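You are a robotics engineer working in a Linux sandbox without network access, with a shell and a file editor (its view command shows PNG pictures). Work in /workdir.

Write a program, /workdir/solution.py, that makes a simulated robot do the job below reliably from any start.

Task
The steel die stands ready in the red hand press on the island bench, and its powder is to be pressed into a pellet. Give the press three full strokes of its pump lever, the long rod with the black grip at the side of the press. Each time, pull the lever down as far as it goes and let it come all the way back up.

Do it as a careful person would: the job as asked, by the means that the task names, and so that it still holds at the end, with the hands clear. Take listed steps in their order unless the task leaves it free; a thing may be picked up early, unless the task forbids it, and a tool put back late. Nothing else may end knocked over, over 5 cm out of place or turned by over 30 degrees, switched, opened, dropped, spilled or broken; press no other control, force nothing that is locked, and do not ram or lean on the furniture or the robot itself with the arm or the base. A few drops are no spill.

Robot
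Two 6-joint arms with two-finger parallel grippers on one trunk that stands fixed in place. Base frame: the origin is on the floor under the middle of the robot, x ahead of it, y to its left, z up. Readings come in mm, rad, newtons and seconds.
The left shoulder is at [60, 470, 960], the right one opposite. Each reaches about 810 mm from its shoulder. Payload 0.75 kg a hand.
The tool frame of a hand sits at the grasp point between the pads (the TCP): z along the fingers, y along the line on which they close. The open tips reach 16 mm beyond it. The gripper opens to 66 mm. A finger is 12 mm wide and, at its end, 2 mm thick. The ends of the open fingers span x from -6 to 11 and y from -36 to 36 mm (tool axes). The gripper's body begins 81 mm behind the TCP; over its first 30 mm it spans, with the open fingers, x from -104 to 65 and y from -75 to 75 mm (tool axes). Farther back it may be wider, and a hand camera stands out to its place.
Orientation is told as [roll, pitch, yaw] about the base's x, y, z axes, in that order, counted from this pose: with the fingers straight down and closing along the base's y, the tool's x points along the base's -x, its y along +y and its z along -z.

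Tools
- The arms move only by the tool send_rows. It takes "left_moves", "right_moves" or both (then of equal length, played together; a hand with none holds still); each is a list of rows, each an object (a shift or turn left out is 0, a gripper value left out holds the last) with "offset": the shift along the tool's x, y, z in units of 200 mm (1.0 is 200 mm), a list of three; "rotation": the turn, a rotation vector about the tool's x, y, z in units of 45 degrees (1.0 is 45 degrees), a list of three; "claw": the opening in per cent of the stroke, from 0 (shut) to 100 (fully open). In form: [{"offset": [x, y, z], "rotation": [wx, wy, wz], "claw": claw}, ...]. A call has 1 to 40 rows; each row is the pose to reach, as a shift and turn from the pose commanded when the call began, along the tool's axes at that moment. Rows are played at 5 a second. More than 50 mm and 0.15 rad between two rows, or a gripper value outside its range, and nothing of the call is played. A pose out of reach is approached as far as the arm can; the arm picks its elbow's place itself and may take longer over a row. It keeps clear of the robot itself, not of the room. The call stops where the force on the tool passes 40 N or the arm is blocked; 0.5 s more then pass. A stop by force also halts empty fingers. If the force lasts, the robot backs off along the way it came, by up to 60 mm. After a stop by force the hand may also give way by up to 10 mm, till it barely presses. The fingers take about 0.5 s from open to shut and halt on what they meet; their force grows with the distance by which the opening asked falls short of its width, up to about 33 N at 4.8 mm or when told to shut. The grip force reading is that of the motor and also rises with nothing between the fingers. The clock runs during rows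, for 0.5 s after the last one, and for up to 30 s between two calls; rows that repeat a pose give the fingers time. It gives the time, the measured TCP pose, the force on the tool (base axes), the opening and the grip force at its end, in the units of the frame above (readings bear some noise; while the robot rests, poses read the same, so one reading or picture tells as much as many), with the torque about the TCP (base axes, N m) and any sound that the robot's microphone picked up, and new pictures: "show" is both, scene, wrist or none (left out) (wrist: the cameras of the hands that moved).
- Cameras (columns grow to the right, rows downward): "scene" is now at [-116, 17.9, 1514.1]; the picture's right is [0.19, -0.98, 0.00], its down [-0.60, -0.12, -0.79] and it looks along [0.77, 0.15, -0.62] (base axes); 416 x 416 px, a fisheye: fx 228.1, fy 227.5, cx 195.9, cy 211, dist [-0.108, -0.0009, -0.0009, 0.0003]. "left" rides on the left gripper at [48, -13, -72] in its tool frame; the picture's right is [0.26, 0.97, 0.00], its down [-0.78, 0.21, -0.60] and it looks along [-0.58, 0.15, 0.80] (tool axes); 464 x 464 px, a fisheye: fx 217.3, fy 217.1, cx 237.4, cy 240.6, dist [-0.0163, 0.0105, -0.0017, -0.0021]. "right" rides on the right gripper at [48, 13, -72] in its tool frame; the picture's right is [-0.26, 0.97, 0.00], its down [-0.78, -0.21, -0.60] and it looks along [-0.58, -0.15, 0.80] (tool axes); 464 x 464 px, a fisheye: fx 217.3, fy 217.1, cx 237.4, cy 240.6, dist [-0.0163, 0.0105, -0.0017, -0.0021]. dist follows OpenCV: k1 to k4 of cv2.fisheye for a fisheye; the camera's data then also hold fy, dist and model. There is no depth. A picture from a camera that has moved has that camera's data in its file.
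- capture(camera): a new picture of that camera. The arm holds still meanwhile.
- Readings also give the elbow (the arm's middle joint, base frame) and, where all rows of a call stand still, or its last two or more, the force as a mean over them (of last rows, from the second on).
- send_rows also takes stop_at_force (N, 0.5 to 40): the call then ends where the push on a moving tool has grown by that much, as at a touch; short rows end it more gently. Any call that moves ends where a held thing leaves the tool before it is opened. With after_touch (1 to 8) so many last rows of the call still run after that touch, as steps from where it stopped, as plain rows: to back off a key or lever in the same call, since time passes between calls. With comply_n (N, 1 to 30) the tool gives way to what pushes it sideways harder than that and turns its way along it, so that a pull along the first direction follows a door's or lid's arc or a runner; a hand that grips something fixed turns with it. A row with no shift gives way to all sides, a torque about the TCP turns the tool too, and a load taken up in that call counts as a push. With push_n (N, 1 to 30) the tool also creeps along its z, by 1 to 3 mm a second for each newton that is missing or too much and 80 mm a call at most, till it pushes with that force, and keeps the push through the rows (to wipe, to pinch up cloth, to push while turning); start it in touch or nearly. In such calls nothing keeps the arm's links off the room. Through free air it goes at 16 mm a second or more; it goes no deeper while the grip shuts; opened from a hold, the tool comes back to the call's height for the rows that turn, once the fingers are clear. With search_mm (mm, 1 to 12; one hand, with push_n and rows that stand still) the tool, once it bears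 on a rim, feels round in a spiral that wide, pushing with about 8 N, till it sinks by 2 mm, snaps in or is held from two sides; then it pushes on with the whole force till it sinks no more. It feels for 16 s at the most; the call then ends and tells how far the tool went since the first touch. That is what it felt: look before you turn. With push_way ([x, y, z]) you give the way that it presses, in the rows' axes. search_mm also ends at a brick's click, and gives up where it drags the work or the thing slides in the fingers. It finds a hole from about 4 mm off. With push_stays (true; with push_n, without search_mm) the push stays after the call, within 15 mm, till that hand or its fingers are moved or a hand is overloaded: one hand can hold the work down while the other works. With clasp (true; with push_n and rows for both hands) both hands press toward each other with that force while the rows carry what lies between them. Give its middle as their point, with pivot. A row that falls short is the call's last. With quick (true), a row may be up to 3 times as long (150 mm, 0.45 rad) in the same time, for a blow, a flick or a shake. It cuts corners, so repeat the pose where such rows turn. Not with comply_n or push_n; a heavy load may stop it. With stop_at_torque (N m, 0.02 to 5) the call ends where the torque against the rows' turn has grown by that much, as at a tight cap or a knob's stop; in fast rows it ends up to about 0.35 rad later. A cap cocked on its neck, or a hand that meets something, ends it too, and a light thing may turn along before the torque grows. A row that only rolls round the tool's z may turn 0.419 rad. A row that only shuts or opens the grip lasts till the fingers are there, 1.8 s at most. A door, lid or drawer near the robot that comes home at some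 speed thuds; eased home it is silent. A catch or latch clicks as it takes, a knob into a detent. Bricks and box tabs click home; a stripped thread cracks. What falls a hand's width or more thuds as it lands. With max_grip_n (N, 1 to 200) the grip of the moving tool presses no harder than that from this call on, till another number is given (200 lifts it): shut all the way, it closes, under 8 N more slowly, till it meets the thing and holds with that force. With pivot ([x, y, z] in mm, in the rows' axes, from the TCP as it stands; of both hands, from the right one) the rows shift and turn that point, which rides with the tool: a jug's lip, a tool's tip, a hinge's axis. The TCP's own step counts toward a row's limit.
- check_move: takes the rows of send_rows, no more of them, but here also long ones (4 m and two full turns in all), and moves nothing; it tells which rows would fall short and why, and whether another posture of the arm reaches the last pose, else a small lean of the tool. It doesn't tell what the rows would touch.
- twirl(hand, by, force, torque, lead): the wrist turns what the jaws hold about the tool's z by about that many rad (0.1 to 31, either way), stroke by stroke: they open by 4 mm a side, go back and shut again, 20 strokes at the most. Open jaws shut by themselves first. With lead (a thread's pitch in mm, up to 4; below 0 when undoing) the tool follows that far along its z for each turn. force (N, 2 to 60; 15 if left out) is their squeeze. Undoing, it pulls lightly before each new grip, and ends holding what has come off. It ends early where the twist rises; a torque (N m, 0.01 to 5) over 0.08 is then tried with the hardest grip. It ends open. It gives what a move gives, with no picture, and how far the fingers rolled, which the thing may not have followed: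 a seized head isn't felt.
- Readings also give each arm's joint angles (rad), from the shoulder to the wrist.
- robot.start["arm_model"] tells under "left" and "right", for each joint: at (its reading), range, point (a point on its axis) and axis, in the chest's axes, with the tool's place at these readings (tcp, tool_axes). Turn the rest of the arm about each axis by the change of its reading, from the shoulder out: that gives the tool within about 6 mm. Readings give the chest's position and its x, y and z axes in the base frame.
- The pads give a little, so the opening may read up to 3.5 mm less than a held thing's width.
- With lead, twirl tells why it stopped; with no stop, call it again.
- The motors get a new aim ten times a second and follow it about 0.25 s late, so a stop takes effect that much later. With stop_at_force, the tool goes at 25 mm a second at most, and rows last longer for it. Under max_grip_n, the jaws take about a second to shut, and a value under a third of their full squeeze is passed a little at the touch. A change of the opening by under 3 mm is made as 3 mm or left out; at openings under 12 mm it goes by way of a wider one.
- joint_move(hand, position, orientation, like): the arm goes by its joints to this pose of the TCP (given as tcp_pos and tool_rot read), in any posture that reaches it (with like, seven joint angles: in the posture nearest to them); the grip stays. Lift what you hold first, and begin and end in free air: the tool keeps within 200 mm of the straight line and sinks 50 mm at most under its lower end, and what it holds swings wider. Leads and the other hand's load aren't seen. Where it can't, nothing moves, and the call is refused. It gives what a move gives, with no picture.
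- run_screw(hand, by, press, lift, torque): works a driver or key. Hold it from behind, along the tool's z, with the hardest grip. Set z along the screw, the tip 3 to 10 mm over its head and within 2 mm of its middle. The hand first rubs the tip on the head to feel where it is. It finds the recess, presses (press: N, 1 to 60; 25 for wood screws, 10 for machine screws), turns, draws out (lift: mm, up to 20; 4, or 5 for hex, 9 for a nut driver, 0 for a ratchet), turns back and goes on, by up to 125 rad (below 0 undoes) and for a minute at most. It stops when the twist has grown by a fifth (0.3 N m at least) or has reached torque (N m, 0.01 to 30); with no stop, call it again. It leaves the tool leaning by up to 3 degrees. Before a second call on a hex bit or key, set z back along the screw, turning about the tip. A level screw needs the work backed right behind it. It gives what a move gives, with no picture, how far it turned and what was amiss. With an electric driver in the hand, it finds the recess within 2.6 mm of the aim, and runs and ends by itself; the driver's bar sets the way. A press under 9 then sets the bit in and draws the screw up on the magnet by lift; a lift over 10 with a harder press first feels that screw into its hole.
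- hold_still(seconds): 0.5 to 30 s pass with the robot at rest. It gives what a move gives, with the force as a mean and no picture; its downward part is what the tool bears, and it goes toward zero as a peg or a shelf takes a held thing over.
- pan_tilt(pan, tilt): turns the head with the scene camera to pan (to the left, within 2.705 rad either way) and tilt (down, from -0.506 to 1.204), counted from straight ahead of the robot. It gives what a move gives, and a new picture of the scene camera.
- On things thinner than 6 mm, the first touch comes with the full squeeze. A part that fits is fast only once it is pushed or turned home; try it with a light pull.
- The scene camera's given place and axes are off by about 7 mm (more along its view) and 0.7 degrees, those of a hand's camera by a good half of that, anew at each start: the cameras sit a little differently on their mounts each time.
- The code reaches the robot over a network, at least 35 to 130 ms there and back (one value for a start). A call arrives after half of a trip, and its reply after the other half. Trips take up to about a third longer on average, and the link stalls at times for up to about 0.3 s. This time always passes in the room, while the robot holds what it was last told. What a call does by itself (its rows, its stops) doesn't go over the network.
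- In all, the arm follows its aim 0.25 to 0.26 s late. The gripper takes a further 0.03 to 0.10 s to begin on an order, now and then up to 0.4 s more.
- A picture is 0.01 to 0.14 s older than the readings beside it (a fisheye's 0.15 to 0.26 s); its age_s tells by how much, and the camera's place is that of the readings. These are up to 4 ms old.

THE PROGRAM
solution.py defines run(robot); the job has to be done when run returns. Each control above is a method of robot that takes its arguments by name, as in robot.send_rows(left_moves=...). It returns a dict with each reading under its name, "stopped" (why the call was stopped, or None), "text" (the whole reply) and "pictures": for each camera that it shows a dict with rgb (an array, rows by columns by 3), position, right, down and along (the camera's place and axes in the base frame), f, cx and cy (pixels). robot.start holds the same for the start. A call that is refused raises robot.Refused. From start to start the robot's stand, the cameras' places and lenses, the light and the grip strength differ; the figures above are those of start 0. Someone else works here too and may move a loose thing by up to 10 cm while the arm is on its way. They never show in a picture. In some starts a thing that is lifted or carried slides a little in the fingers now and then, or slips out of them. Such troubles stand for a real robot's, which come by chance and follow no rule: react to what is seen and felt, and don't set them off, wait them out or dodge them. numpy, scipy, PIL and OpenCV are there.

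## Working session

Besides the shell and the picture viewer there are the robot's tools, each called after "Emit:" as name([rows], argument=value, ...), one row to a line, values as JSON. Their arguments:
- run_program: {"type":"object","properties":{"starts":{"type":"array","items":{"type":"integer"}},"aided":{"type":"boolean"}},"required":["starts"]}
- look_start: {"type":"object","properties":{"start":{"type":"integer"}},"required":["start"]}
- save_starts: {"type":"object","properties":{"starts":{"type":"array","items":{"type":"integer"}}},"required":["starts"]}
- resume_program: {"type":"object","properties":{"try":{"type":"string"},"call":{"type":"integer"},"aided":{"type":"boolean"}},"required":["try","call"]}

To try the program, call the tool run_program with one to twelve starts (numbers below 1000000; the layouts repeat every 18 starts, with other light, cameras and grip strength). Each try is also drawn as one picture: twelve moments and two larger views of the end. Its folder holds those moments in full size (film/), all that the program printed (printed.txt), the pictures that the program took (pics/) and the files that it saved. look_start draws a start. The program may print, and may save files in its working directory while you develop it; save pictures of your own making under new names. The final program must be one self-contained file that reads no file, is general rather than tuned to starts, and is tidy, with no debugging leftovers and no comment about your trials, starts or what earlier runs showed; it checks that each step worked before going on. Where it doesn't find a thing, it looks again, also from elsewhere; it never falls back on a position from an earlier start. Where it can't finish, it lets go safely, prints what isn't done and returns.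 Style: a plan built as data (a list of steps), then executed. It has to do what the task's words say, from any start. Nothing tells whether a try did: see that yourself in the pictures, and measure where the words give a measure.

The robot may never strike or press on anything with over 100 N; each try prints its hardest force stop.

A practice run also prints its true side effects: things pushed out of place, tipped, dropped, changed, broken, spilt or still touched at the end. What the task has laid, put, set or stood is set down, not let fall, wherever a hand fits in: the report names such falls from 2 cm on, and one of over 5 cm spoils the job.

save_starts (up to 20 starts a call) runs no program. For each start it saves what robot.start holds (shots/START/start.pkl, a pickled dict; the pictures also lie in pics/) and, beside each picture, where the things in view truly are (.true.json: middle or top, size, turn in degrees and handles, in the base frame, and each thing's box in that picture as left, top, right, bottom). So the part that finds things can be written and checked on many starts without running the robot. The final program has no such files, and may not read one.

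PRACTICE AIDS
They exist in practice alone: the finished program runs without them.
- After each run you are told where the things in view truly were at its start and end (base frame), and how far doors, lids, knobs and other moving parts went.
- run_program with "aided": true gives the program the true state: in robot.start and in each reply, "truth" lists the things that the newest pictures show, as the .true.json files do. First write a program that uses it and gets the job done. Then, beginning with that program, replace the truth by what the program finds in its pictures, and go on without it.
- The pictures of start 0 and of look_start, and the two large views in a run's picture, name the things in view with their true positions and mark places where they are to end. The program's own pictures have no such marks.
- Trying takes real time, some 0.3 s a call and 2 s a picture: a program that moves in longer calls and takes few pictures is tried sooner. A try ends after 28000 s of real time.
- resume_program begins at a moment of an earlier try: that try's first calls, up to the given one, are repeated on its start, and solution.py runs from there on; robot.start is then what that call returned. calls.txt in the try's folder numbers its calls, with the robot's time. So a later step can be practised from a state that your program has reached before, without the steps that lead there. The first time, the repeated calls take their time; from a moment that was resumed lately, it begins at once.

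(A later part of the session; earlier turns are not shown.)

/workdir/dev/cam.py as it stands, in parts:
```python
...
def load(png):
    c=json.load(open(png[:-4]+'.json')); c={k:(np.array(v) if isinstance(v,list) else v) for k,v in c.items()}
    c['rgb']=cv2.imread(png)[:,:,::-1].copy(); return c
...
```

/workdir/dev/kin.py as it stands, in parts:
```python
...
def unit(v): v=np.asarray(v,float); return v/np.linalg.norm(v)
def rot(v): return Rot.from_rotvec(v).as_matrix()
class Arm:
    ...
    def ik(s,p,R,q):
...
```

```bash
cd /workdir; head -32 runs/006_start0/printed.txt | cut -c1-150; echo ......; cut -c1-190 runs/006_start2/printed.txt | sed 's/ T \[[^]]*\]//' | awk '/^s[01] d -/{c++; if(c%3)next} {print}' | head -125
```

```text
press [ 688.66   70.93 1041.32] 0.8316326530612245
pre t 3.1 p [ 336.5  131.4 1251.4] lag [ 1.47  1.96 -1.48] rlag [0.27 0.54 0.47] F [-0.2, 0.0, 5.8] T [0.03, 0.14, 0.42] w 66.0 0.0 q [ 1.24 -0.26  0.
grip [ 469.68   92.79 1215.02] [-0.65  0.05  0.76] 0.9603960396039604
pre70 t 4.4 p [ 392.3  118.1 1223.2] lag [-1.94  0.4  -7.54] rlag [ 0.95  0.94 -0.04] F [-7.6, 9.9, -4.6] T [-0.01, 0.07, 0.42] w 66.0 0.0 q [ 1.08 -0
grip [ 479.38   99.26 1217.27] [-0.65  0.05  0.76] 1.0 in tool [ 4.77 15.06 87.88] [-0.75 -0.   -0.67]
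pre25 t 5.6 p [ 447.7  109.2 1228.4] lag [-1.41  0.19 -8.55] rlag [0.7  0.87 0.05] F [-9.6, 9.7, -5.5] T [0.05, -0.11, 0.38] w 66.0 0.0 q [ 0.95 -0.03
grip [ 484.7    96.57 1224.17] [-0.66  0.05  0.75] 1.0 in tool [ 2.47  1.77 39.21] [-0.74 -0.   -0.67]
pre-6 t 6.8 p [ 481.5   94.5 1234.3] lag [-0.96 -0.28 -8.58] rlag [ 0.83  0.93 -0.05] F [-9.6, 9.6, -5.9] T [0.08, -0.04, 0.39] w 66.0 0.3 q [ 0.9   0
grip [ 481.64   93.95 1227.26] [-0.67  0.06  0.74] 0.9925925925925926 in tool [ 6.62 -2.35  0.77] [-0.73  0.   -0.69]
shut t 8.4 p [ 479.4   86.8 1231.8] lag [ -3.06  -7.98 -11.08] rlag [ 0.53  0.84 -0.82] F [-5.4, 0.2, 0.7] T [0.02, 0.05, -0.16] w 23.0 33.1 q [ 0.91 
s0 d  1.5 ang   0.4 adv  0.42 true   0.5 Ft  12.7 Fr  -2.5 Fa  11.5 rad   0.1 lat  -0.3 w 23.0 33.5 T [-0.14, 0.29, -0.67] 
s0 d  1.5 ang   1.7 adv  1.27 true   1.9 Ft  14.4 Fr  -3.7 Fa  10.9 rad  -0.1 lat  -0.9 w 23.0 33.1 T [-0.14, 0.04, -0.27] 
s0 d  3.7 ang   5.6 adv  3.91 true   6.1 Ft  14.5 Fr  -4.6 Fa   8.2 rad  -1.0 lat  -2.0 w 22.8 33.1 T [0.05, -0.02, -0.15] 
s0 d  3.7 ang   9.2 adv  3.64 true  10.1 Ft  15.6 Fr  -4.5 Fa   0.7 rad  -1.0 lat  -2.9 w 22.5 33.0 T [0.12, 0.25, -0.31] 
s0 d  3.7 ang  12.6 adv  3.41 true  13.8 Ft  15.7 Fr  -3.6 Fa   3.1 rad  -1.4 lat  -4.1 w 22.5 33.2 T [0.14, 0.06, 0.07] 
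s0 d  3.7 ang  16.0 adv  3.40 true  17.5 Ft  17.2 Fr  -1.1 Fa   0.9 rad  -2.0 lat  -4.7 w 22.2 33.0 T [0.14, 0.13, 0.04] 
s0 d  3.7 ang  19.3 adv  3.30 true  21.1 Ft  16.8 Fr  -1.3 Fa  -1.2 rad  -2.7 lat  -5.3 w 22.2 33.1 T [0.31, 0.28, -0.02] 
s0 d  3.7 ang  22.8 adv  3.47 true  24.9 Ft  19.6 Fr  -2.1 Fa   2.5 rad  -3.2 lat  -5.5 w 22.2 32.6 T [0.27, 0.07, 0.17] 
s0 d  0.8 ang  23.6 adv  0.78 true  25.7 Ft  20.2 Fr  -1.6 Fa  -0.6 rad  -3.2 lat  -5.6 w 22.0 33.0 T [0.36, 0.14, 0.02] 
s0 d  0.8 ang  24.5 adv  0.88 true  26.7 Ft  18.7 Fr   1.2 Fa  -1.5 rad  -3.5 lat  -5.5 w 22.0 32.9 T [0.33, 0.25, 0.02] 
s0 d  0.8 ang  25.0 adv  0.50 true  27.2 Ft  19.3 Fr   0.4 Fa  -1.1 rad  -3.6 lat  -5.9 w 22.0 33.2 T [0.4, 0.2, 0.06] 
s0 d  0.8 ang  25.9 adv  0.93 true  28.2 Ft  20.6 Fr  -0.2 Fa   0.6 rad  -3.7 lat  -5.8 w 22.0 32.5 T [0.3, 0.21, 0.16] 
s0 d  0.8 ang  26.6 adv  0.67 true  28.9 Ft  20.1 Fr  -0.2 Fa   0.6 rad  -3.9 lat  -5.9 w 22.0 33.0 T [0.34, 0.17, 0.15] 
s0 d  0.8 ang  27.2 adv  0.59 true  29.5 Ft  20.5 Fr   0.7 Fa  -3.4 rad  -4.1 lat  -5.5 w 22.0 33.0 T [0.38, 0.27, 0.06] 
s0 d  0.8 ang  27.6 adv  0.41 true  30.0 Ft  24.0 Fr  -3.2 Fa   2.8 rad  -3.9 lat  -6.2 w 22.0 32.7 T [0.32, 0.26, 0.16] 
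s0 d  0.8 ang  27.6 adv  0.01 true  30.0 Ft  33.8 Fr  -6.1 Fa   1.2 rad  -3.4 lat  -6.7 w 22.0 33.4 T [0.23, 0.32, 0.02] 
bottom t 23.4 p [ 411.6   95.1 1106.1] lag [ 5.75 10.38 28.01] rlag [-2.21 -2.5   1.46] F [15.1, -1.6, 30.8] T [0.23, 0.32, 0.02] w 22.0 33.4 q [ 1.01
s0 d -1.5 ang  27.6 adv -0.01 true  30.0 Ft  15.8 Fr   1.3 Fa  -0.6 rad  -4.2 lat  -6.0 w 22.0 33.3 T [-0.25, -0.83, 0.38] 
s0 d -1.5 ang  27.1 adv -0.53 true  29.5 Ft   9.9 Fr   7.2 Fa  -7.2 rad  -4.3 lat  -5.7 w 22.0 32.8 T [-0.28, -0.74, 0.35] 
s0 d -3.7 ang  24.2 adv -2.88 true  26.5 Ft   6.8 Fr   4.2 Fa  -7.1 rad  -3.7 lat  -5.5 w 21.8 33.3 T [-0.24, -0.56, 0.16] 
s0 d -3.7 ang  20.9 adv -3.27 true  23.0 Ft   5.8 Fr   1.1 Fa  -2.0 rad  -3.3 lat  -4.6 w 21.8 33.2 T [-0.34, -0.55, 0.2] 
s0 d -3.7 ang  17.4 adv -3.50 true  19.3 Ft   3.2 Fr   2.5 Fa  -0.7 rad  -2.6 lat  -4.2 w 21.5 33.3 T [-0.24, -0.41, -0.01] 
......
press [ 783.51   19.29 1050.11] 0.8083832335329342
pre t 3.0 p [ 431.1   77.4 1251.4] lag [ 1.7   1.75 -9.77] rlag [1.03 1.17 0.59] F [-8.5, 13.8, -6.6] w 65.9 0.0 q [ 1.04  0.04  0.    1.5  -1.41  0.68  1.02] stop None
grip [ 554.77   35.92 1216.18] [-0.68  0.02  0.73] 0.9714285714285714
pre70 t 4.5 p [ 476.5   60.8 1229.3] lag [ -2.18   0.11 -10.52] rlag [1.22 0.96 0.15] F [-10.6, 13.8, -5.8] w 65.9 0.1 q [ 0.96  0.16  0.    1.44 -1.52  0.58  1.21] sto
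grip [ 558.72   38.3  1216.01] [-0.68  0.02  0.73] 1.0 in tool [11.97  6.92 85.16] [-0.74 -0.   -0.67]
pre25 t 5.9 p [ 526.7   46.3 1226.7] lag [ -1.56  -1.63 -11.3 ] rlag [1.19 0.87 0.25] F [-14.3, 15.8, -6.1] w 65.9 0.0 q [ 0.89  0.31  0.    1.23 -1.42  0.51  1.09] sto
grip [ 561.22   37.77 1220.41] [-0.68  0.02  0.73] 1.0 in tool [ 6.02  3.4  35.44] [-0.74  0.   -0.67]
pre-6 t 7.4 p [ 558.9   35.2 1229.2] lag [  0.13  -2.23 -12.45] rlag [1.11 1.02 0.27] F [-15.7, 17.2, -6.3] w 65.9 0.1 q [ 0.85  0.43  0.    1.04 -1.26  0.49  0.92] stop
grip [ 561.78   37.03 1222.71] [-0.7   0.03  0.72] 0.9850746268656716 in tool [6.94 0.58 2.3 ] [-0.72 -0.   -0.69]
shut t 9.3 p [ 559.1   32.9 1230.3] lag [  0.33  -4.53 -11.35] rlag [ 0.88  0.78 -0.18] F [-7.6, 8.1, 0.6] w 23.4 30.9 q [ 0.85  0.43  0.    1.03 -1.26  0.48  0.92] sto
s0 d  1.5 ang   0.7 adv  0.72 true   0.7 Ft  15.3 Fr  -3.0 Fa  16.6 rad  -0.6 lat  -0.5 w 23.4 31.4 
s0 d  1.5 ang   2.1 adv  1.41 true   2.1 Ft  14.6 Fr  -4.7 Fa  11.1 rad  -1.8 lat  -0.8 w 23.5 31.6 
s0 d  3.7 ang   6.2 adv  4.06 true   6.1 Ft  14.1 Fr  -5.9 Fa   7.7 rad  -4.4 lat  -2.7 w 23.5 30.9 
s0 d  3.7 ang  10.0 adv  3.84 true  10.0 Ft  13.8 Fr  -7.9 Fa   5.8 rad  -6.4 lat  -4.1 w 23.5 31.0 
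s0 d  3.7 ang  13.8 adv  3.73 true  13.8 Ft  13.6 Fr  -5.1 Fa   0.9 rad  -7.9 lat  -5.8 w 23.5 30.9 
s0 d  3.7 ang  17.2 adv  3.43 true  17.3 Ft  13.2 Fr  -3.5 Fa   1.2 rad  -9.7 lat  -7.2 w 23.5 30.6 
s0 d  3.7 ang  21.1 adv  3.86 true  21.3 Ft  15.8 Fr  -4.8 Fa   3.6 rad -11.0 lat  -8.0 w 23.5 31.0 
s0 d  0.8 ang  21.8 adv  0.79 true  22.0 Ft  14.8 Fr  -0.8 Fa  -1.0 rad -11.8 lat  -8.3 w 23.5 31.2 
s0 d  0.8 ang  22.8 adv  0.96 true  23.1 Ft  16.0 Fr  -2.3 Fa   1.7 rad -12.0 lat  -8.5 w 23.5 30.8 
s0 d  0.8 ang  23.6 adv  0.75 true  23.8 Ft  15.3 Fr  -0.4 Fa  -1.8 rad -12.4 lat  -8.4 w 23.5 30.7 
s0 d  0.8 ang  24.3 adv  0.72 true  24.5 Ft  15.0 Fr  -0.8 Fa   0.6 rad -12.5 lat  -8.7 w 23.5 31.2 
s0 d  0.8 ang  25.0 adv  0.69 true  25.2 Ft  15.6 Fr  -1.6 Fa   2.5 rad -12.8 lat  -8.7 w 23.5 30.8 
s0 d  0.8 ang  25.6 adv  0.63 true  25.9 Ft  14.5 Fr   2.1 Fa  -3.7 rad -13.4 lat  -8.9 w 23.5 31.0 
s0 d  0.8 ang  26.4 adv  0.78 true  26.7 Ft  15.0 Fr  -1.2 Fa   1.2 rad -13.4 lat  -9.2 w 23.5 31.1 
s0 d  0.8 ang  27.1 adv  0.69 true  27.4 Ft  15.1 Fr   0.8 Fa  -1.8 rad -13.7 lat  -9.0 w 23.5 31.0 
s0 d  0.8 ang  27.8 adv  0.73 true  28.1 Ft  14.9 Fr  -0.9 Fa  -0.2 rad -14.0 lat  -9.2 w 23.5 30.6 
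s0 d  0.8 ang  28.7 adv  0.88 true  29.0 Ft  16.0 Fr  -1.7 Fa   2.1 rad -14.0 lat  -9.5 w 23.5 31.2 
s0 d  0.8 ang  29.7 adv  1.00 true  30.0 Ft  16.2 Fr   1.7 Fa  -2.9 rad -14.5 lat  -9.6 w 23.7 31.5 
s0 d  0.8 ang  29.7 adv -0.01 true  30.0 Ft  21.1 Fr  -4.6 Fa   3.1 rad -14.3 lat -10.0 w 23.7 30.8 
s0 d  0.8 ang  29.7 adv  0.06 true  30.0 Ft  26.3 Fr  -3.9 Fa  -1.0 rad -14.4 lat -10.4 w 23.7 30.7 
s0 d  0.8 ang  29.9 adv  0.15 true  30.0 Ft  29.1 Fr  -3.4 Fa  -0.2 rad -14.3 lat -10.8 w 23.7 30.7 
s0 d  0.8 ang  30.2 adv  0.33 true  30.0 Ft  30.9 Fr  -2.0 Fa   1.8 rad -13.9 lat -11.8 w 23.8 31.0 
s0 d  0.8 ang  30.4 adv  0.24 true  30.0 Ft  32.1 Fr  -0.0 Fa  -1.3 rad -13.6 lat -12.4 w 23.7 30.5 
s0 d  0.8 ang  30.6 adv  0.12 true  30.0 Ft  32.9 Fr   1.8 Fa  -2.7 rad -14.2 lat -12.8 w 23.5 30.4 
s0 d  0.8 ang  31.6 adv  1.05 true  30.0 Ft  24.4 Fr   9.2 Fa  -9.9 rad -14.8 lat -14.6 w 21.9 28.8 
s0 d  0.8 ang  40.4 adv  8.80 true  -0.0 Ft   0.3 Fr  -2.0 Fa   2.8 rad -20.2 lat  -5.3 w 0.0 24.2 STOP stopped in row 1 (left hand): the held thing left the tool; the 
bottom t 34.5 p [ 497.1   38.9 1037.1] lag [0. 0. 0.] rlag [0. 0. 0.] F [2.0, -2.8, 0.2] w 0.0 24.2 q [ 0.9   0.72  0.    1.63 -2.76  1.39  2.25] stop stopped in row 1 
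s0 d -3.7 ang  37.7 adv -3.07 true  -0.0 Ft  -8.6 Fr  -8.9 Fa   9.8 rad -24.1 lat   2.1 w 0.0 24.1 
s0 d -3.7 ang  28.0 adv -3.84 true  -0.0 Ft -10.6 Fr  -1.1 Fa  -0.9 rad -27.7 lat   3.5 w 0.0 24.9 
s0 d -3.7 ang  16.9 adv -3.60 true  -0.0 Ft  -8.8 Fr  -2.3 Fa  -0.2 rad -37.5 lat   0.8 w 0.0 23.8 
s0 d -3.7 ang   3.1 adv -4.65 true  -0.0 Ft   9.0 Fr  -1.7 Fa  10.0 rad -27.6 lat -10.5 w 0.0 24.2 STOP stopped in row 3 (left hand): the force on the tool passed its lim
s0 d -0.8 ang   3.0 adv  0.02 true  -0.0 Ft -21.0 Fr   6.9 Fa -23.8 rad -26.3 lat  -8.5 w 0.0 23.5 
s0 d -0.8 ang   3.0 adv -0.13 true  -0.0 Ft   8.6 Fr  -1.1 Fa   9.0 rad -25.7 lat  -6.1 w 0.0 23.6 STOP stopped in row 1 (left hand): the force on the tool passed its lim
s0 d -0.8 ang   3.0 adv  0.00 true  -0.0 Ft -26.4 Fr   4.4 Fa -25.2 rad -24.8 lat  -5.0 w 0.0 23.8 
s0 d -0.8 ang   3.4 adv  0.42 true  -0.0 Ft  17.7 Fr  -5.3 Fa  16.5 rad -29.3 lat  -2.2 w 0.0 24.0 STOP stopped in row 1 (left hand): the force on the tool passed its li
s0 d -0.8 ang   2.8 adv -0.13 true  -0.0 Ft -29.2 Fr   5.6 Fa -26.6 rad -24.8 lat  -1.1 w 0.0 23.7 
s0 d -0.8 ang   2.6 adv -0.15 true  -0.0 Ft   9.8 Fr  -1.7 Fa   7.4 rad -22.5 lat  -0.7 w 0.0 24.3 STOP stopped in row 1 (left hand): the force on the tool passed its
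open t 69.6 p [ 567.7   31.8 1200.6] lag [ 0.8 -1.8 -4.8] rlag [ 0.37 -0.02 -0.05] F [4.1, -4.9, 2.8] w 65.9 0.0 q [ 0.83  0.59  0.    0.62 -0.53  0.86  0.29] stop None 
grip [ 558.35   34.96 1226.9 ] [-0.71  0.04  0.71] 1.0 in tool [-19.94   4.22 -19.33] [-0.43 -0.13 -0.89]
pre-6 t 71.1 p [ 551.8   38.7 1243.8] lag [-0.94  3.49  4.56] rlag [ 0.1  -0.64 -0.02] F [-16.6, 21.0, -15.9] w 65.9 0.0 q [ 0.84  0.62  0.    0.43 -0.49  1.01  0.21]
grip [ 554.77   32.59 1233.94] [-0.71  0.05  0.7 ] 0.9699570815450643 in tool [ 5.89 -6.08  8.47] [-0.43 -0.13 -0.89]
shut t 72.7 p [ 546.    29.5 1242.3] lag [-6.74 -5.71  3.06] rlag [-0.18 -0.25 -0.83] F [8.4, -15.0, 12.7] w 24.2 30.8 q [ 0.86  0.64  0.    0.39 -0.48  1.02  0.21] stop
s1 d  1.5 ang   0.5 adv  0.54 true   0.2 Ft  26.4 Fr   0.9 Fa  22.1 rad  -1.3 lat  -1.0 w 23.8 30.3 
s1 d  1.5 ang   2.0 adv  1.51 true   1.5 Ft  25.3 Fr   0.7 Fa  17.4 rad  -2.2 lat  -1.6 w 23.7 31.1 
s1 d  3.7 ang   5.6 adv  3.54 true   4.8 Ft  20.6 Fr  -1.2 Fa  12.2 rad  -4.1 lat  -2.8 w 23.5 31.8 
s1 d  3.7 ang   8.7 adv  3.15 true   7.7 Ft  17.3 Fr  -1.6 Fa   6.6 rad  -5.5 lat  -3.8 w 23.4 30.8 
s1 d  3.7 ang  12.1 adv  3.38 true  10.7 Ft  15.8 Fr  -3.1 Fa   2.6 rad  -7.5 lat  -4.8 w 23.4 31.4 
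s1 d  3.7 ang  15.1 adv  3.02 true  13.5 Ft  15.5 Fr  -3.1 Fa  -3.0 rad  -9.6 lat  -6.3 w 23.4 30.7 
s1 d  3.7 ang  18.5 adv  3.38 true  16.6 Ft  13.2 Fr  -1.7 Fa  -7.6 rad -11.2 lat  -8.5 w 23.4 31.5 
s1 d  3.7 ang  21.4 adv  2.90 true  19.4 Ft  15.3 Fr  -0.9 Fa  -4.1 rad -12.7 lat -10.3 w 23.4 31.1 
s1 d  0.8 ang  22.1 adv  0.66 true  20.1 Ft  15.0 Fr   0.1 Fa  -3.8 rad -13.0 lat -10.7 w 23.4 31.2 
s1 d  0.8 ang  22.9 adv  0.79 true  20.9 Ft  14.8 Fr  -0.7 Fa  -1.4 rad -13.1 lat -11.2 w 23.4 31.0 
s1 d  0.8 ang  23.5 adv  0.61 true  21.4 Ft  14.4 Fr   1.2 Fa  -4.0 rad -13.7 lat -11.4 w 23.4 31.1 
s1 d  0.8 ang  24.0 adv  0.53 true  21.9 Ft  14.6 Fr   1.4 Fa   0.3 rad -13.8 lat -11.8 w 23.4 30.8 
s1 d  0.8 ang  24.6 adv  0.60 true  22.5 Ft  14.0 Fr   0.3 Fa  -1.9 rad -14.2 lat -12.1 w 23.4 30.9 
s1 d  0.8 ang  25.1 adv  0.48 true  22.9 Ft  15.1 Fr   1.3 Fa  -2.4 rad -14.5 lat -12.5 w 23.4 30.5 
s1 d  0.8 ang  25.8 adv  0.77 true  23.6 Ft  14.6 Fr  -0.4 Fa  -0.7 rad -14.8 lat -12.6 w 23.4 31.1 
s1 d  0.8 ang  26.7 adv  0.81 true  24.4 Ft  14.1 Fr  -1.5 Fa  -1.2 rad -15.0 lat -13.0 w 23.4 30.7 
s1 d  0.8 ang  27.3 adv  0.64 true  25.1 Ft  13.8 Fr   3.5 Fa  -3.7 rad -15.4 lat -13.1 w 23.4 31.1 
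s1 d  0.8 ang  27.7 adv  0.39 true  25.4 Ft  14.0 Fr   1.1 Fa  -0.1 rad -15.4 lat -13.5 w 23.4 31.0 
s1 d  0.8 ang  28.5 adv  0.77 true  26.2 Ft  14.3 Fr   0.2 Fa  -0.0 rad -15.6 lat -13.9 w 23.4 31.0 
s1 d  0.8 ang  29.3 adv  0.81 true  27.0 Ft  14.4 Fr  -0.3 Fa   0.8 rad -16.2 lat -14.1 w 23.4 31.3 
s1 d  0.8 ang  29.7 adv  0.44 true  27.4 Ft  15.3 Fr   1.9 Fa  -4.0 rad -16.3 lat -13.9 w 23.4 31.3 
s1 d  0.8 ang  30.4 adv  0.66 true  28.0 Ft  14.7 Fr   1.8 Fa  -1.8 rad -16.7 lat -14.4 w 23.4 30.4 
s1 d  0.8 ang  30.8 adv  0.47 true  28.5 Ft  15.8 Fr  -0.1 Fa   0.6 rad -17.0 lat -14.5 w 23.4 31.4 
s1 d  0.8 ang  31.6 adv  0.73 true  29.2 Ft  15.6 Fr  -0.0 Fa   0.1 rad -17.1 lat -14.7 w 23.4 31.0 
s1 d  0.8 ang  32.5 adv  0.90 true  30.0 Ft  15.1 Fr   2.4 Fa  -1.1 rad -17.4 lat -14.9 w 23.4 30.5 
s1 d  0.8 ang  32.5 adv  0.02 true  30.0 Ft  18.0 Fr  -2.2 Fa  -1.6 rad -17.5 lat -15.3 w 23.4 31.2 
s1 d  0.8 ang  32.5 adv -0.03 true  30.0 Ft  22.7 Fr  -4.3 Fa   1.9 rad -17.7 lat -15.6 w 23.2 30.9 
s1 d  0.8 ang  32.5 adv  0.07 true  30.0 Ft  25.9 Fr  -5.5 Fa   2.5 rad -18.0 lat -16.0 w 23.2 30.7 
s1 d  0.8 ang  32.9 adv  0.34 true  30.0 Ft  24.5 Fr   2.0 Fa  -3.9 rad -18.7 lat -16.7 w 22.7 30.7 
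s1 d  0.8 ang  41.6 adv  8.74 true  -0.0 Ft   0.9 Fr  -0.4 Fa  -1.4 rad -23.0 lat  -8.5 w 0.0 22.6 STOP stopped in row 1 (left hand): the held thing left the tool; the 
bottom t 102.8 p [ 485.8   38.7 1041.3] lag [0. 0. 0.] rlag [0. 0. 0.] F [0.4, 1.4, 0.9] w 0.0 22.6 q [ 0.96  0.58  0.    1.72 -2.54  1.18  2.17] stop stopped in row 1 
s1 d -3.7 ang  38.8 adv -3.84 true  -0.0 Ft -10.0 Fr  -0.8 Fa  -1.5 rad -25.7 lat  -6.7 w 0.0 23.3 
s1 d -3.7 ang  27.9 adv -3.74 true  -0.0 Ft  -9.2 Fr  -0.3 Fa  -1.0 rad -32.3 lat  -7.6 w 0.0 22.8 
s1 d -3.7 ang  15.3 adv -5.03 true  -0.0 Ft  -8.4 Fr   1.1 Fa  -5.8 rad -33.7 lat  -9.5 w 0.0 23.2 
s1 d -0.8 ang   2.5 adv -1.33 true  -0.0 Ft -17.6 Fr   4.5 Fa -16.0 rad -20.5 lat -25.7 w 0.0 23.0 
open t 119.7 p [ 557.9   60.2 1225.4] lag [-3.55  2.1   3.49] rlag [-0.54  0.04 -0.26] F [-17.5, 19.9, -12.5] w 65.9 0.1 q [ 0.81  0.41  0.    0.92 -0.68  0.68  0.42]
grip [ 557.45   36.58 1227.23] [-0.7   0.04  0.71] 0.9913793103448276 in tool [ -9.83 -20.18   7.57] [-0.53 -0.09 -0.84]
pre-6 t 120.9 p [ 555.1   37.7 1235.8] lag [-1.4   4.82  3.85] rlag [-0.52 -0.02 -0.27] F [-17.6, 21.4, -15.4] w 65.9 0.1 q [ 0.85  0.51  0.    0.72 -0.65  0.78  0.38]
grip [ 556.59   33.48 1227.32] [-0.7   0.04  0.71] 0.984 in tool [ 6.13 -5.14  5.29] [-0.53 -0.09 -0.84]
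shut t 122.7 p [ 552.3   31.4 1234. ] lag [-4.2  -1.48  2.05] rlag [-0.68  0.32 -0.31] F [-1.1, -2.1, 2.8] w 23.8 31.1 q [ 0.86  0.52  0.    0.7  -0.65  0.79  0.38] st
s2 d  1.5 ang   0.8 adv  0.78 true   0.7 Ft  23.5 Fr  -1.4 Fa  21.9 rad  -1.1 lat  -0.4 w 23.7 31.0 
s2 d  1.5 ang   2.1 adv  1.35 true   2.0 Ft  21.9 Fr  -2.5 Fa  18.9 rad  -1.7 lat  -0.7 w 23.5 30.8 
s2 d  3.7 ang   5.6 adv  3.47 true   5.3 Ft  18.0 Fr  -3.9 Fa  14.1 rad  -4.0 lat  -1.5 w 23.4 30.9 
s2 d  3.7 ang   9.3 adv  3.65 true   8.7 Ft  15.0 Fr  -4.6 Fa   8.8 rad  -5.9 lat  -2.8 w 23.4 31.2 
s2 d  3.7 ang  12.4 adv  3.15 true  11.7 Ft  14.0 Fr  -6.6 Fa   2.4 rad  -8.5 lat  -4.4 w 23.4 30.8 
s2 d  3.7 ang  15.7 adv  3.32 true  14.8 Ft  13.5 Fr  -4.4 Fa  -2.9 rad -10.2 lat  -6.0 w 23.4 31.2 
s2 d  3.7 ang  18.6 adv  2.87 true  17.7 Ft  15.1 Fr  -1.6 Fa  -3.6 rad -12.2 lat  -7.6 w 23.4 30.9 
s2 d  3.7 ang  21.8 adv  3.17 true  20.8 Ft  14.0 Fr   0.3 Fa  -4.8 rad -14.1 lat  -9.1 w 23.4 31.3 
s2 d  0.8 ang  22.6 adv  0.87 true  21.7 Ft  14.9 Fr   0.7 Fa  -2.2 rad -14.1 lat  -9.6 w 23.4 31.1 
s2 d  0.8 ang  23.2 adv  0.55 true  22.2 Ft  14.9 Fr   0.1 Fa  -4.4 rad -14.4 lat  -9.8 w 23.4 31.2 
s2 d  0.8 ang  24.1 adv  0.87 true  23.1 Ft  15.9 Fr  -1.8 Fa  -0.1 rad -14.7 lat -10.3 w 23.4 31.1 
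s2 d  0.8 ang  24.9 adv  0.80 true  23.9 Ft  15.6 Fr   1.0 Fa  -2.8 rad -14.9 lat -10.4 w 23.4 31.0 
s2 d  0.8 ang  25.5 adv  0.69 true  24.5 Ft  15.1 Fr  -1.5 Fa   1.9 rad -15.3 lat -11.1 w 23.4 31.0 
s2 d  0.8 ang  26.1 adv  0.54 true  25.0 Ft  15.6 Fr   0.6 Fa  -2.3 rad -16.0 lat -11.0 w 23.4 31.3 
s2 d  0.8 ang  26.8 adv  0.70 true  25.7 Ft  15.3 Fr   1.6 Fa  -1.3 rad -16.2 lat -11.5 w 23.4 30.9 
s2 d  0.8 ang  27.4 adv  0.56 true  26.4 Ft  15.7 Fr   0.9 Fa   0.2 rad -16.2 lat -11.6 w 23.4 31.3 
s2 d  0.8 ang  27.8 adv  0.49 true  26.8 Ft  15.9 Fr   1.3 Fa  -2.3 rad -16.8 lat -11.6 w 23.4 31.3 
s2 d  0.8 ang  28.4 adv  0.59 true  27.4 Ft  15.3 Fr   0.6 Fa  -1.8 rad -16.9 lat -11.9 w 23.4 31.0 
s2 d  0.8 ang  29.4 adv  0.93 true  28.3 Ft  15.2 Fr   1.5 Fa  -1.6 rad -17.0 lat -12.1 w 23.4 31.3 
s2 d  0.8 ang  29.9 adv  0.50 true  28.8 Ft  14.7 Fr   2.3 Fa  -2.7 rad -17.4 lat -12.2 w 23.4 30.4 
s2 d  0.8 ang  30.7 adv  0.88 true  29.7 Ft  15.3 Fr  -2.4 Fa   2.4 rad -17.5 lat -12.6 w 23.4 30.3 
s2 d  0.8 ang  31.1 adv  0.37 true  30.0 Ft  18.4 Fr   1.3 Fa  -4.9 rad -17.5 lat -12.9 w 23.4 31.1 
s2 d  0.8 ang  31.1 adv  0.02 true  30.0 Ft  19.3 Fr  -3.0 Fa   4.1 rad -18.0 lat -13.0 w 23.4 31.1 
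s2 d  0.8 ang  31.1 adv  0.02 true  30.0 Ft  24.3 Fr  -1.7 Fa  -4.0 rad -18.1 lat -13.5 w 23.4 31.1 
s2 d  0.8 ang  31.2 adv  0.04 true  30.0 Ft  24.8 Fr  -6.3 Fa   7.4 rad -18.7 lat -13.7 w 23.4 30.9 
s2 d  0.8 ang  32.6 adv  1.42 true  28.5 Ft  13.7 Fr   0.4 Fa  -1.9 rad -20.9 lat -17.4 w 11.2 0.1 
s2 d  0.8 ang  40.1 adv  7.47 true  -0.0 Ft   0.8 Fr   0.3 Fa   0.3 rad -22.5 lat  -5.7 w 0.0 24.2 STOP stopped in row 1 (left hand): the held thing left the tool; the 
bottom t 149.5 p [ 492.5   37.8 1042. ] lag [0. 0. 0.] rlag [0. 0. 0.] F [-0.3, -0.3, 0.8] w 0.0 24.2 q [ 0.95  0.62  0.    1.68 -2.57  1.22  2.18] stop stopped in row 
s2 d -1.5 ang  41.5 adv  1.40 true  -0.0 Ft  -8.7 Fr  -3.9 Fa   4.9 rad -24.3 lat  -4.5 w 0.0 24.2 
s2 d -1.5 ang  40.3 adv -1.11 true  -0.0 Ft  -9.4 Fr  -5.6 Fa   6.9 rad -24.1 lat  -2.5 w 0.0 24.6 
s2 d -3.7 ang  37.7 adv -2.62 true  -0.0 Ft  -8.7 Fr   0.5 Fa  -2.0 rad -25.3 lat  -1.1 w 0.0 23.9 
s2 d -3.7 ang  33.9 adv -3.81 true  -0.0 Ft -10.0 Fr   0.2 Fa  -1.8 rad -26.0 lat  -1.0 w 0.0 23.6 
s2 d -3.7 ang  30.1 adv -3.80 true  -0.0 Ft -10.8 Fr  -0.5 Fa  -1.6 rad -27.5 lat  -1.9 w 0.0 24.1 
```

```bash
cd /workdir; cat > dev/search.py <<'EOF'
import sys,itertools; sys.path.insert(0,'dev')
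from kin import *
np.set_printoptions(precision=2,suppress=True,linewidth=220)
st=pickle.load(open('shots/0/start.pkl','rb')); A=Arm(st,'left')
u=unit([-210,0,198]); n=np.array([u[2],0,-u[0]])
boxes={'base':((-196,-17,-135),(34,252,-37)),'beam':((-115,29,174),(-39,250,216)),'col':((-95,35,-37),(-55,240,174)),'knobs':((-232,50,-125),(-196,250,-45)),'bench':((-400,-900,-300),(300,900,-128))}
body=np.array(list(itertools.product(np.linspace(-104,65,5),np.linspace(-75,75,5),(-81,-111))))
def dist(X,lo,hi): return np.linalg.norm(np.maximum(np.maximum(np.array(lo)-X,X-np.array(hi)),0),axis=1).min()
for yaw in (-50,-58,-66):
  for pit in (-5,3,10):
    z=np.array([np.cos(np.radians(yaw))*np.cos(np.radians(pit)),np.sin(np.radians(yaw))*np.cos(np.radians(pit)),-np.sin(np.radians(pit))])
    y=unit(np.cross(u,z)); R=np.c_[np.cross(y,z),y,z]
    for P in ([675,70,1035],[775,20,1035]):
      P=np.array(P,float); G=P+308*u+15*z
      q=np.array([.6,.4,0,1.,-1.8,-.5,1.]); qs=[];es=[];cl={k:999 for k in boxes};wz=9999
      qp,ep=A.ik(G-160*z,R,q)
      for th in np.linspace(0,32,9):
        T=rot(np.array([0,-1,0])*np.radians(th)); p=P+T@(G-P)
        q,e=A.ik(p,T@R,q); qs.append(q[A.idx].copy()); es.append(e)
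        X=p+body@(T@R).T-P
        for k,(lo,hi) in boxes.items(): cl[k]=min(cl[k],dist(X,lo,hi))
      qs=np.array(qs)
      print(yaw,pit,P[0],'c %.2f'%(y@n),'pre',qp[A.idx][3:],'top',qs[0],'bot',qs[-1][2:],'minj6 %.2f'%np.abs(qs[:,4]).min(),'e %.0f'%max(es),' '.join(f'{k} {v:.0f}' for k,v in cl.items()),'wz %.0f'%(p-200*(T@R)[:,2])[2])
EOF
python3 dev/search.py
```

```text
-50 -5 675.0 c 0.84 pre [-0.74 -0.29  0.08] top [ 0.76  0.06  1.6  -0.59 -0.21 -0.07] bot [ 2.12 -0.12 -1.24 -1.02] minj6 0.21 e 0 base 91 beam 75 col 99 knobs 58 bench 61 wz 1019
-50 -5 775.0 c 0.84 pre [-0.83 -0.36  0.17] top [ 0.69  0.45  1.03 -1.58 -0.18  0.94] bot [ 1.67 -0.24 -1.06 -0.91] minj6 0.18 e 0 base 91 beam 75 col 99 knobs 58 bench 61 wz 1019
-50 3 675.0 c 0.89 pre [-1.98 -0.21  1.27] top [ 0.76  0.05  1.52 -1.98 -0.12  1.28] bot [ 2.14 -0.04 -1.05 -1.11] minj6 0.12 e 0 base 100 beam 75 col 103 knobs 68 bench 69 wz 1041
-50 3 775.0 c 0.89 pre [-1.76 -0.27  1.05] top [ 0.69  0.47  0.92 -2.48 -0.3   1.79] bot [ 1.7  -0.17 -0.89 -0.99] minj6 0.16 e 0 base 100 beam 75 col 103 knobs 68 bench 69 wz 1041
-50 10 675.0 c 0.93 pre [-2.63 -0.39  1.87] top [ 0.76  0.06  1.43 -2.72 -0.28  1.96] bot [ 2.14  0.06 -0.88 -1.23] minj6 0.04 e 0 base 109 beam 75 col 108 knobs 76 bench 78 wz 1061
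-50 10 775.0 c 0.93 pre [-2.44 -0.41  1.69] top [ 0.69  0.51  0.77 -2.76 -0.5   2.02] bot [ 1.71 -0.1  -0.73 -1.09] minj6 0.11 e 0 base 109 beam 75 col 108 knobs 76 bench 78 wz 1061
-58 -5 675.0 c 0.89 pre [-1.18 -0.58  0.45] top [ 0.69  0.08  1.57 -1.09 -0.36  0.38] bot [ 2.11 -0.34 -1.17 -0.96] minj6 0.36 e 0 base 83 beam 60 col 86 knobs 52 bench 67 wz 1030
-58 -5 775.0 c 0.89 pre [-1.17 -0.59  0.44] top [ 0.64  0.49  0.98 -1.61 -0.37  0.94] bot [ 1.64 -0.46 -1.02 -0.81] minj6 0.37 e 0 base 83 beam 60 col 86 knobs 52 bench 67 wz 1030
-58 3 675.0 c 0.93 pre [-1.71 -0.54  0.95] top [ 0.69  0.07  1.5  -1.74 -0.32  0.99] bot [ 2.13 -0.27 -0.97 -1.02] minj6 0.30 e 0 base 92 beam 60 col 91 knobs 59 bench 76 wz 1052
-58 3 775.0 c 0.93 pre [-1.68 -0.54  0.92] top [ 0.64  0.5   0.86 -2.16 -0.45  1.44] bot [ 1.68 -0.43 -0.84 -0.86] minj6 0.34 e 0 base 92 beam 60 col 91 knobs 59 bench 76 wz 1052
-58 10 675.0 c 0.96 pre [-2.12 -0.62  1.32] top [ 0.69  0.08  1.41 -2.25 -0.41  1.44] bot [ 2.13 -0.21 -0.79 -1.1 ] minj6 0.24 e 0 base 101 beam 61 col 97 knobs 66 bench 86 wz 1072
-58 10 775.0 c 0.96 pre [-2.11 -0.62  1.31] top [ 0.64  0.55  0.7  -2.48 -0.61  1.71] bot [ 1.69 -0.4  -0.67 -0.91] minj6 0.29 e 0 base 101 beam 61 col 97 knobs 66 bench 86 wz 1072
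-66 -5 675.0 c 0.94 pre [-1.31 -0.86  0.52] top [ 0.63  0.11  1.53 -1.28 -0.54  0.53] bot [ 2.08 -0.56 -1.12 -0.86] minj6 0.54 e 0 base 76 beam 45 col 74 knobs 43 bench 74 wz 1042
-66 -5 775.0 c 0.94 pre [-1.32 -0.81  0.55] top [ 0.59  0.54  0.88 -1.64 -0.56  0.95] bot [ 1.6  -0.68 -1.   -0.68] minj6 0.55 e 0 base 76 beam 45 col 74 knobs 43 bench 74 wz 1042
-66 3 675.0 c 0.97 pre [-1.64 -0.83  0.84] top [ 0.63  0.11  1.45 -1.7  -0.52  0.91] bot [ 2.1  -0.53 -0.93 -0.88] minj6 0.49 e 0 base 85 beam 46 col 81 knobs 50 bench 83 wz 1064
-66 3 775.0 c 0.97 pre [-1.67 -0.79  0.88] top [ 0.59  0.57  0.75 -2.03 -0.63  1.31] bot [ 1.63 -0.7  -0.82 -0.69] minj6 0.52 e 0 base 85 beam 46 col 81 knobs 50 bench 83 wz 1064
-66 10 675.0 c 0.99 pre [-1.93 -0.87  1.1 ] top [ 0.63  0.12  1.36 -2.05 -0.58  1.21] bot [ 2.1  -0.51 -0.74 -0.91] minj6 0.42 e 0 base 92 beam 48 col 87 knobs 57 bench 94 wz 1083
-66 10 775.0 c 0.99 pre [-1.97 -0.85  1.16] top [ 0.6   0.64  0.55 -2.31 -0.78  1.56] bot [ 1.64 -0.72 -0.66 -0.69] minj6 0.46 e 0 base 92 beam 48 col 87 knobs 57 bench 94 wz 1083
```

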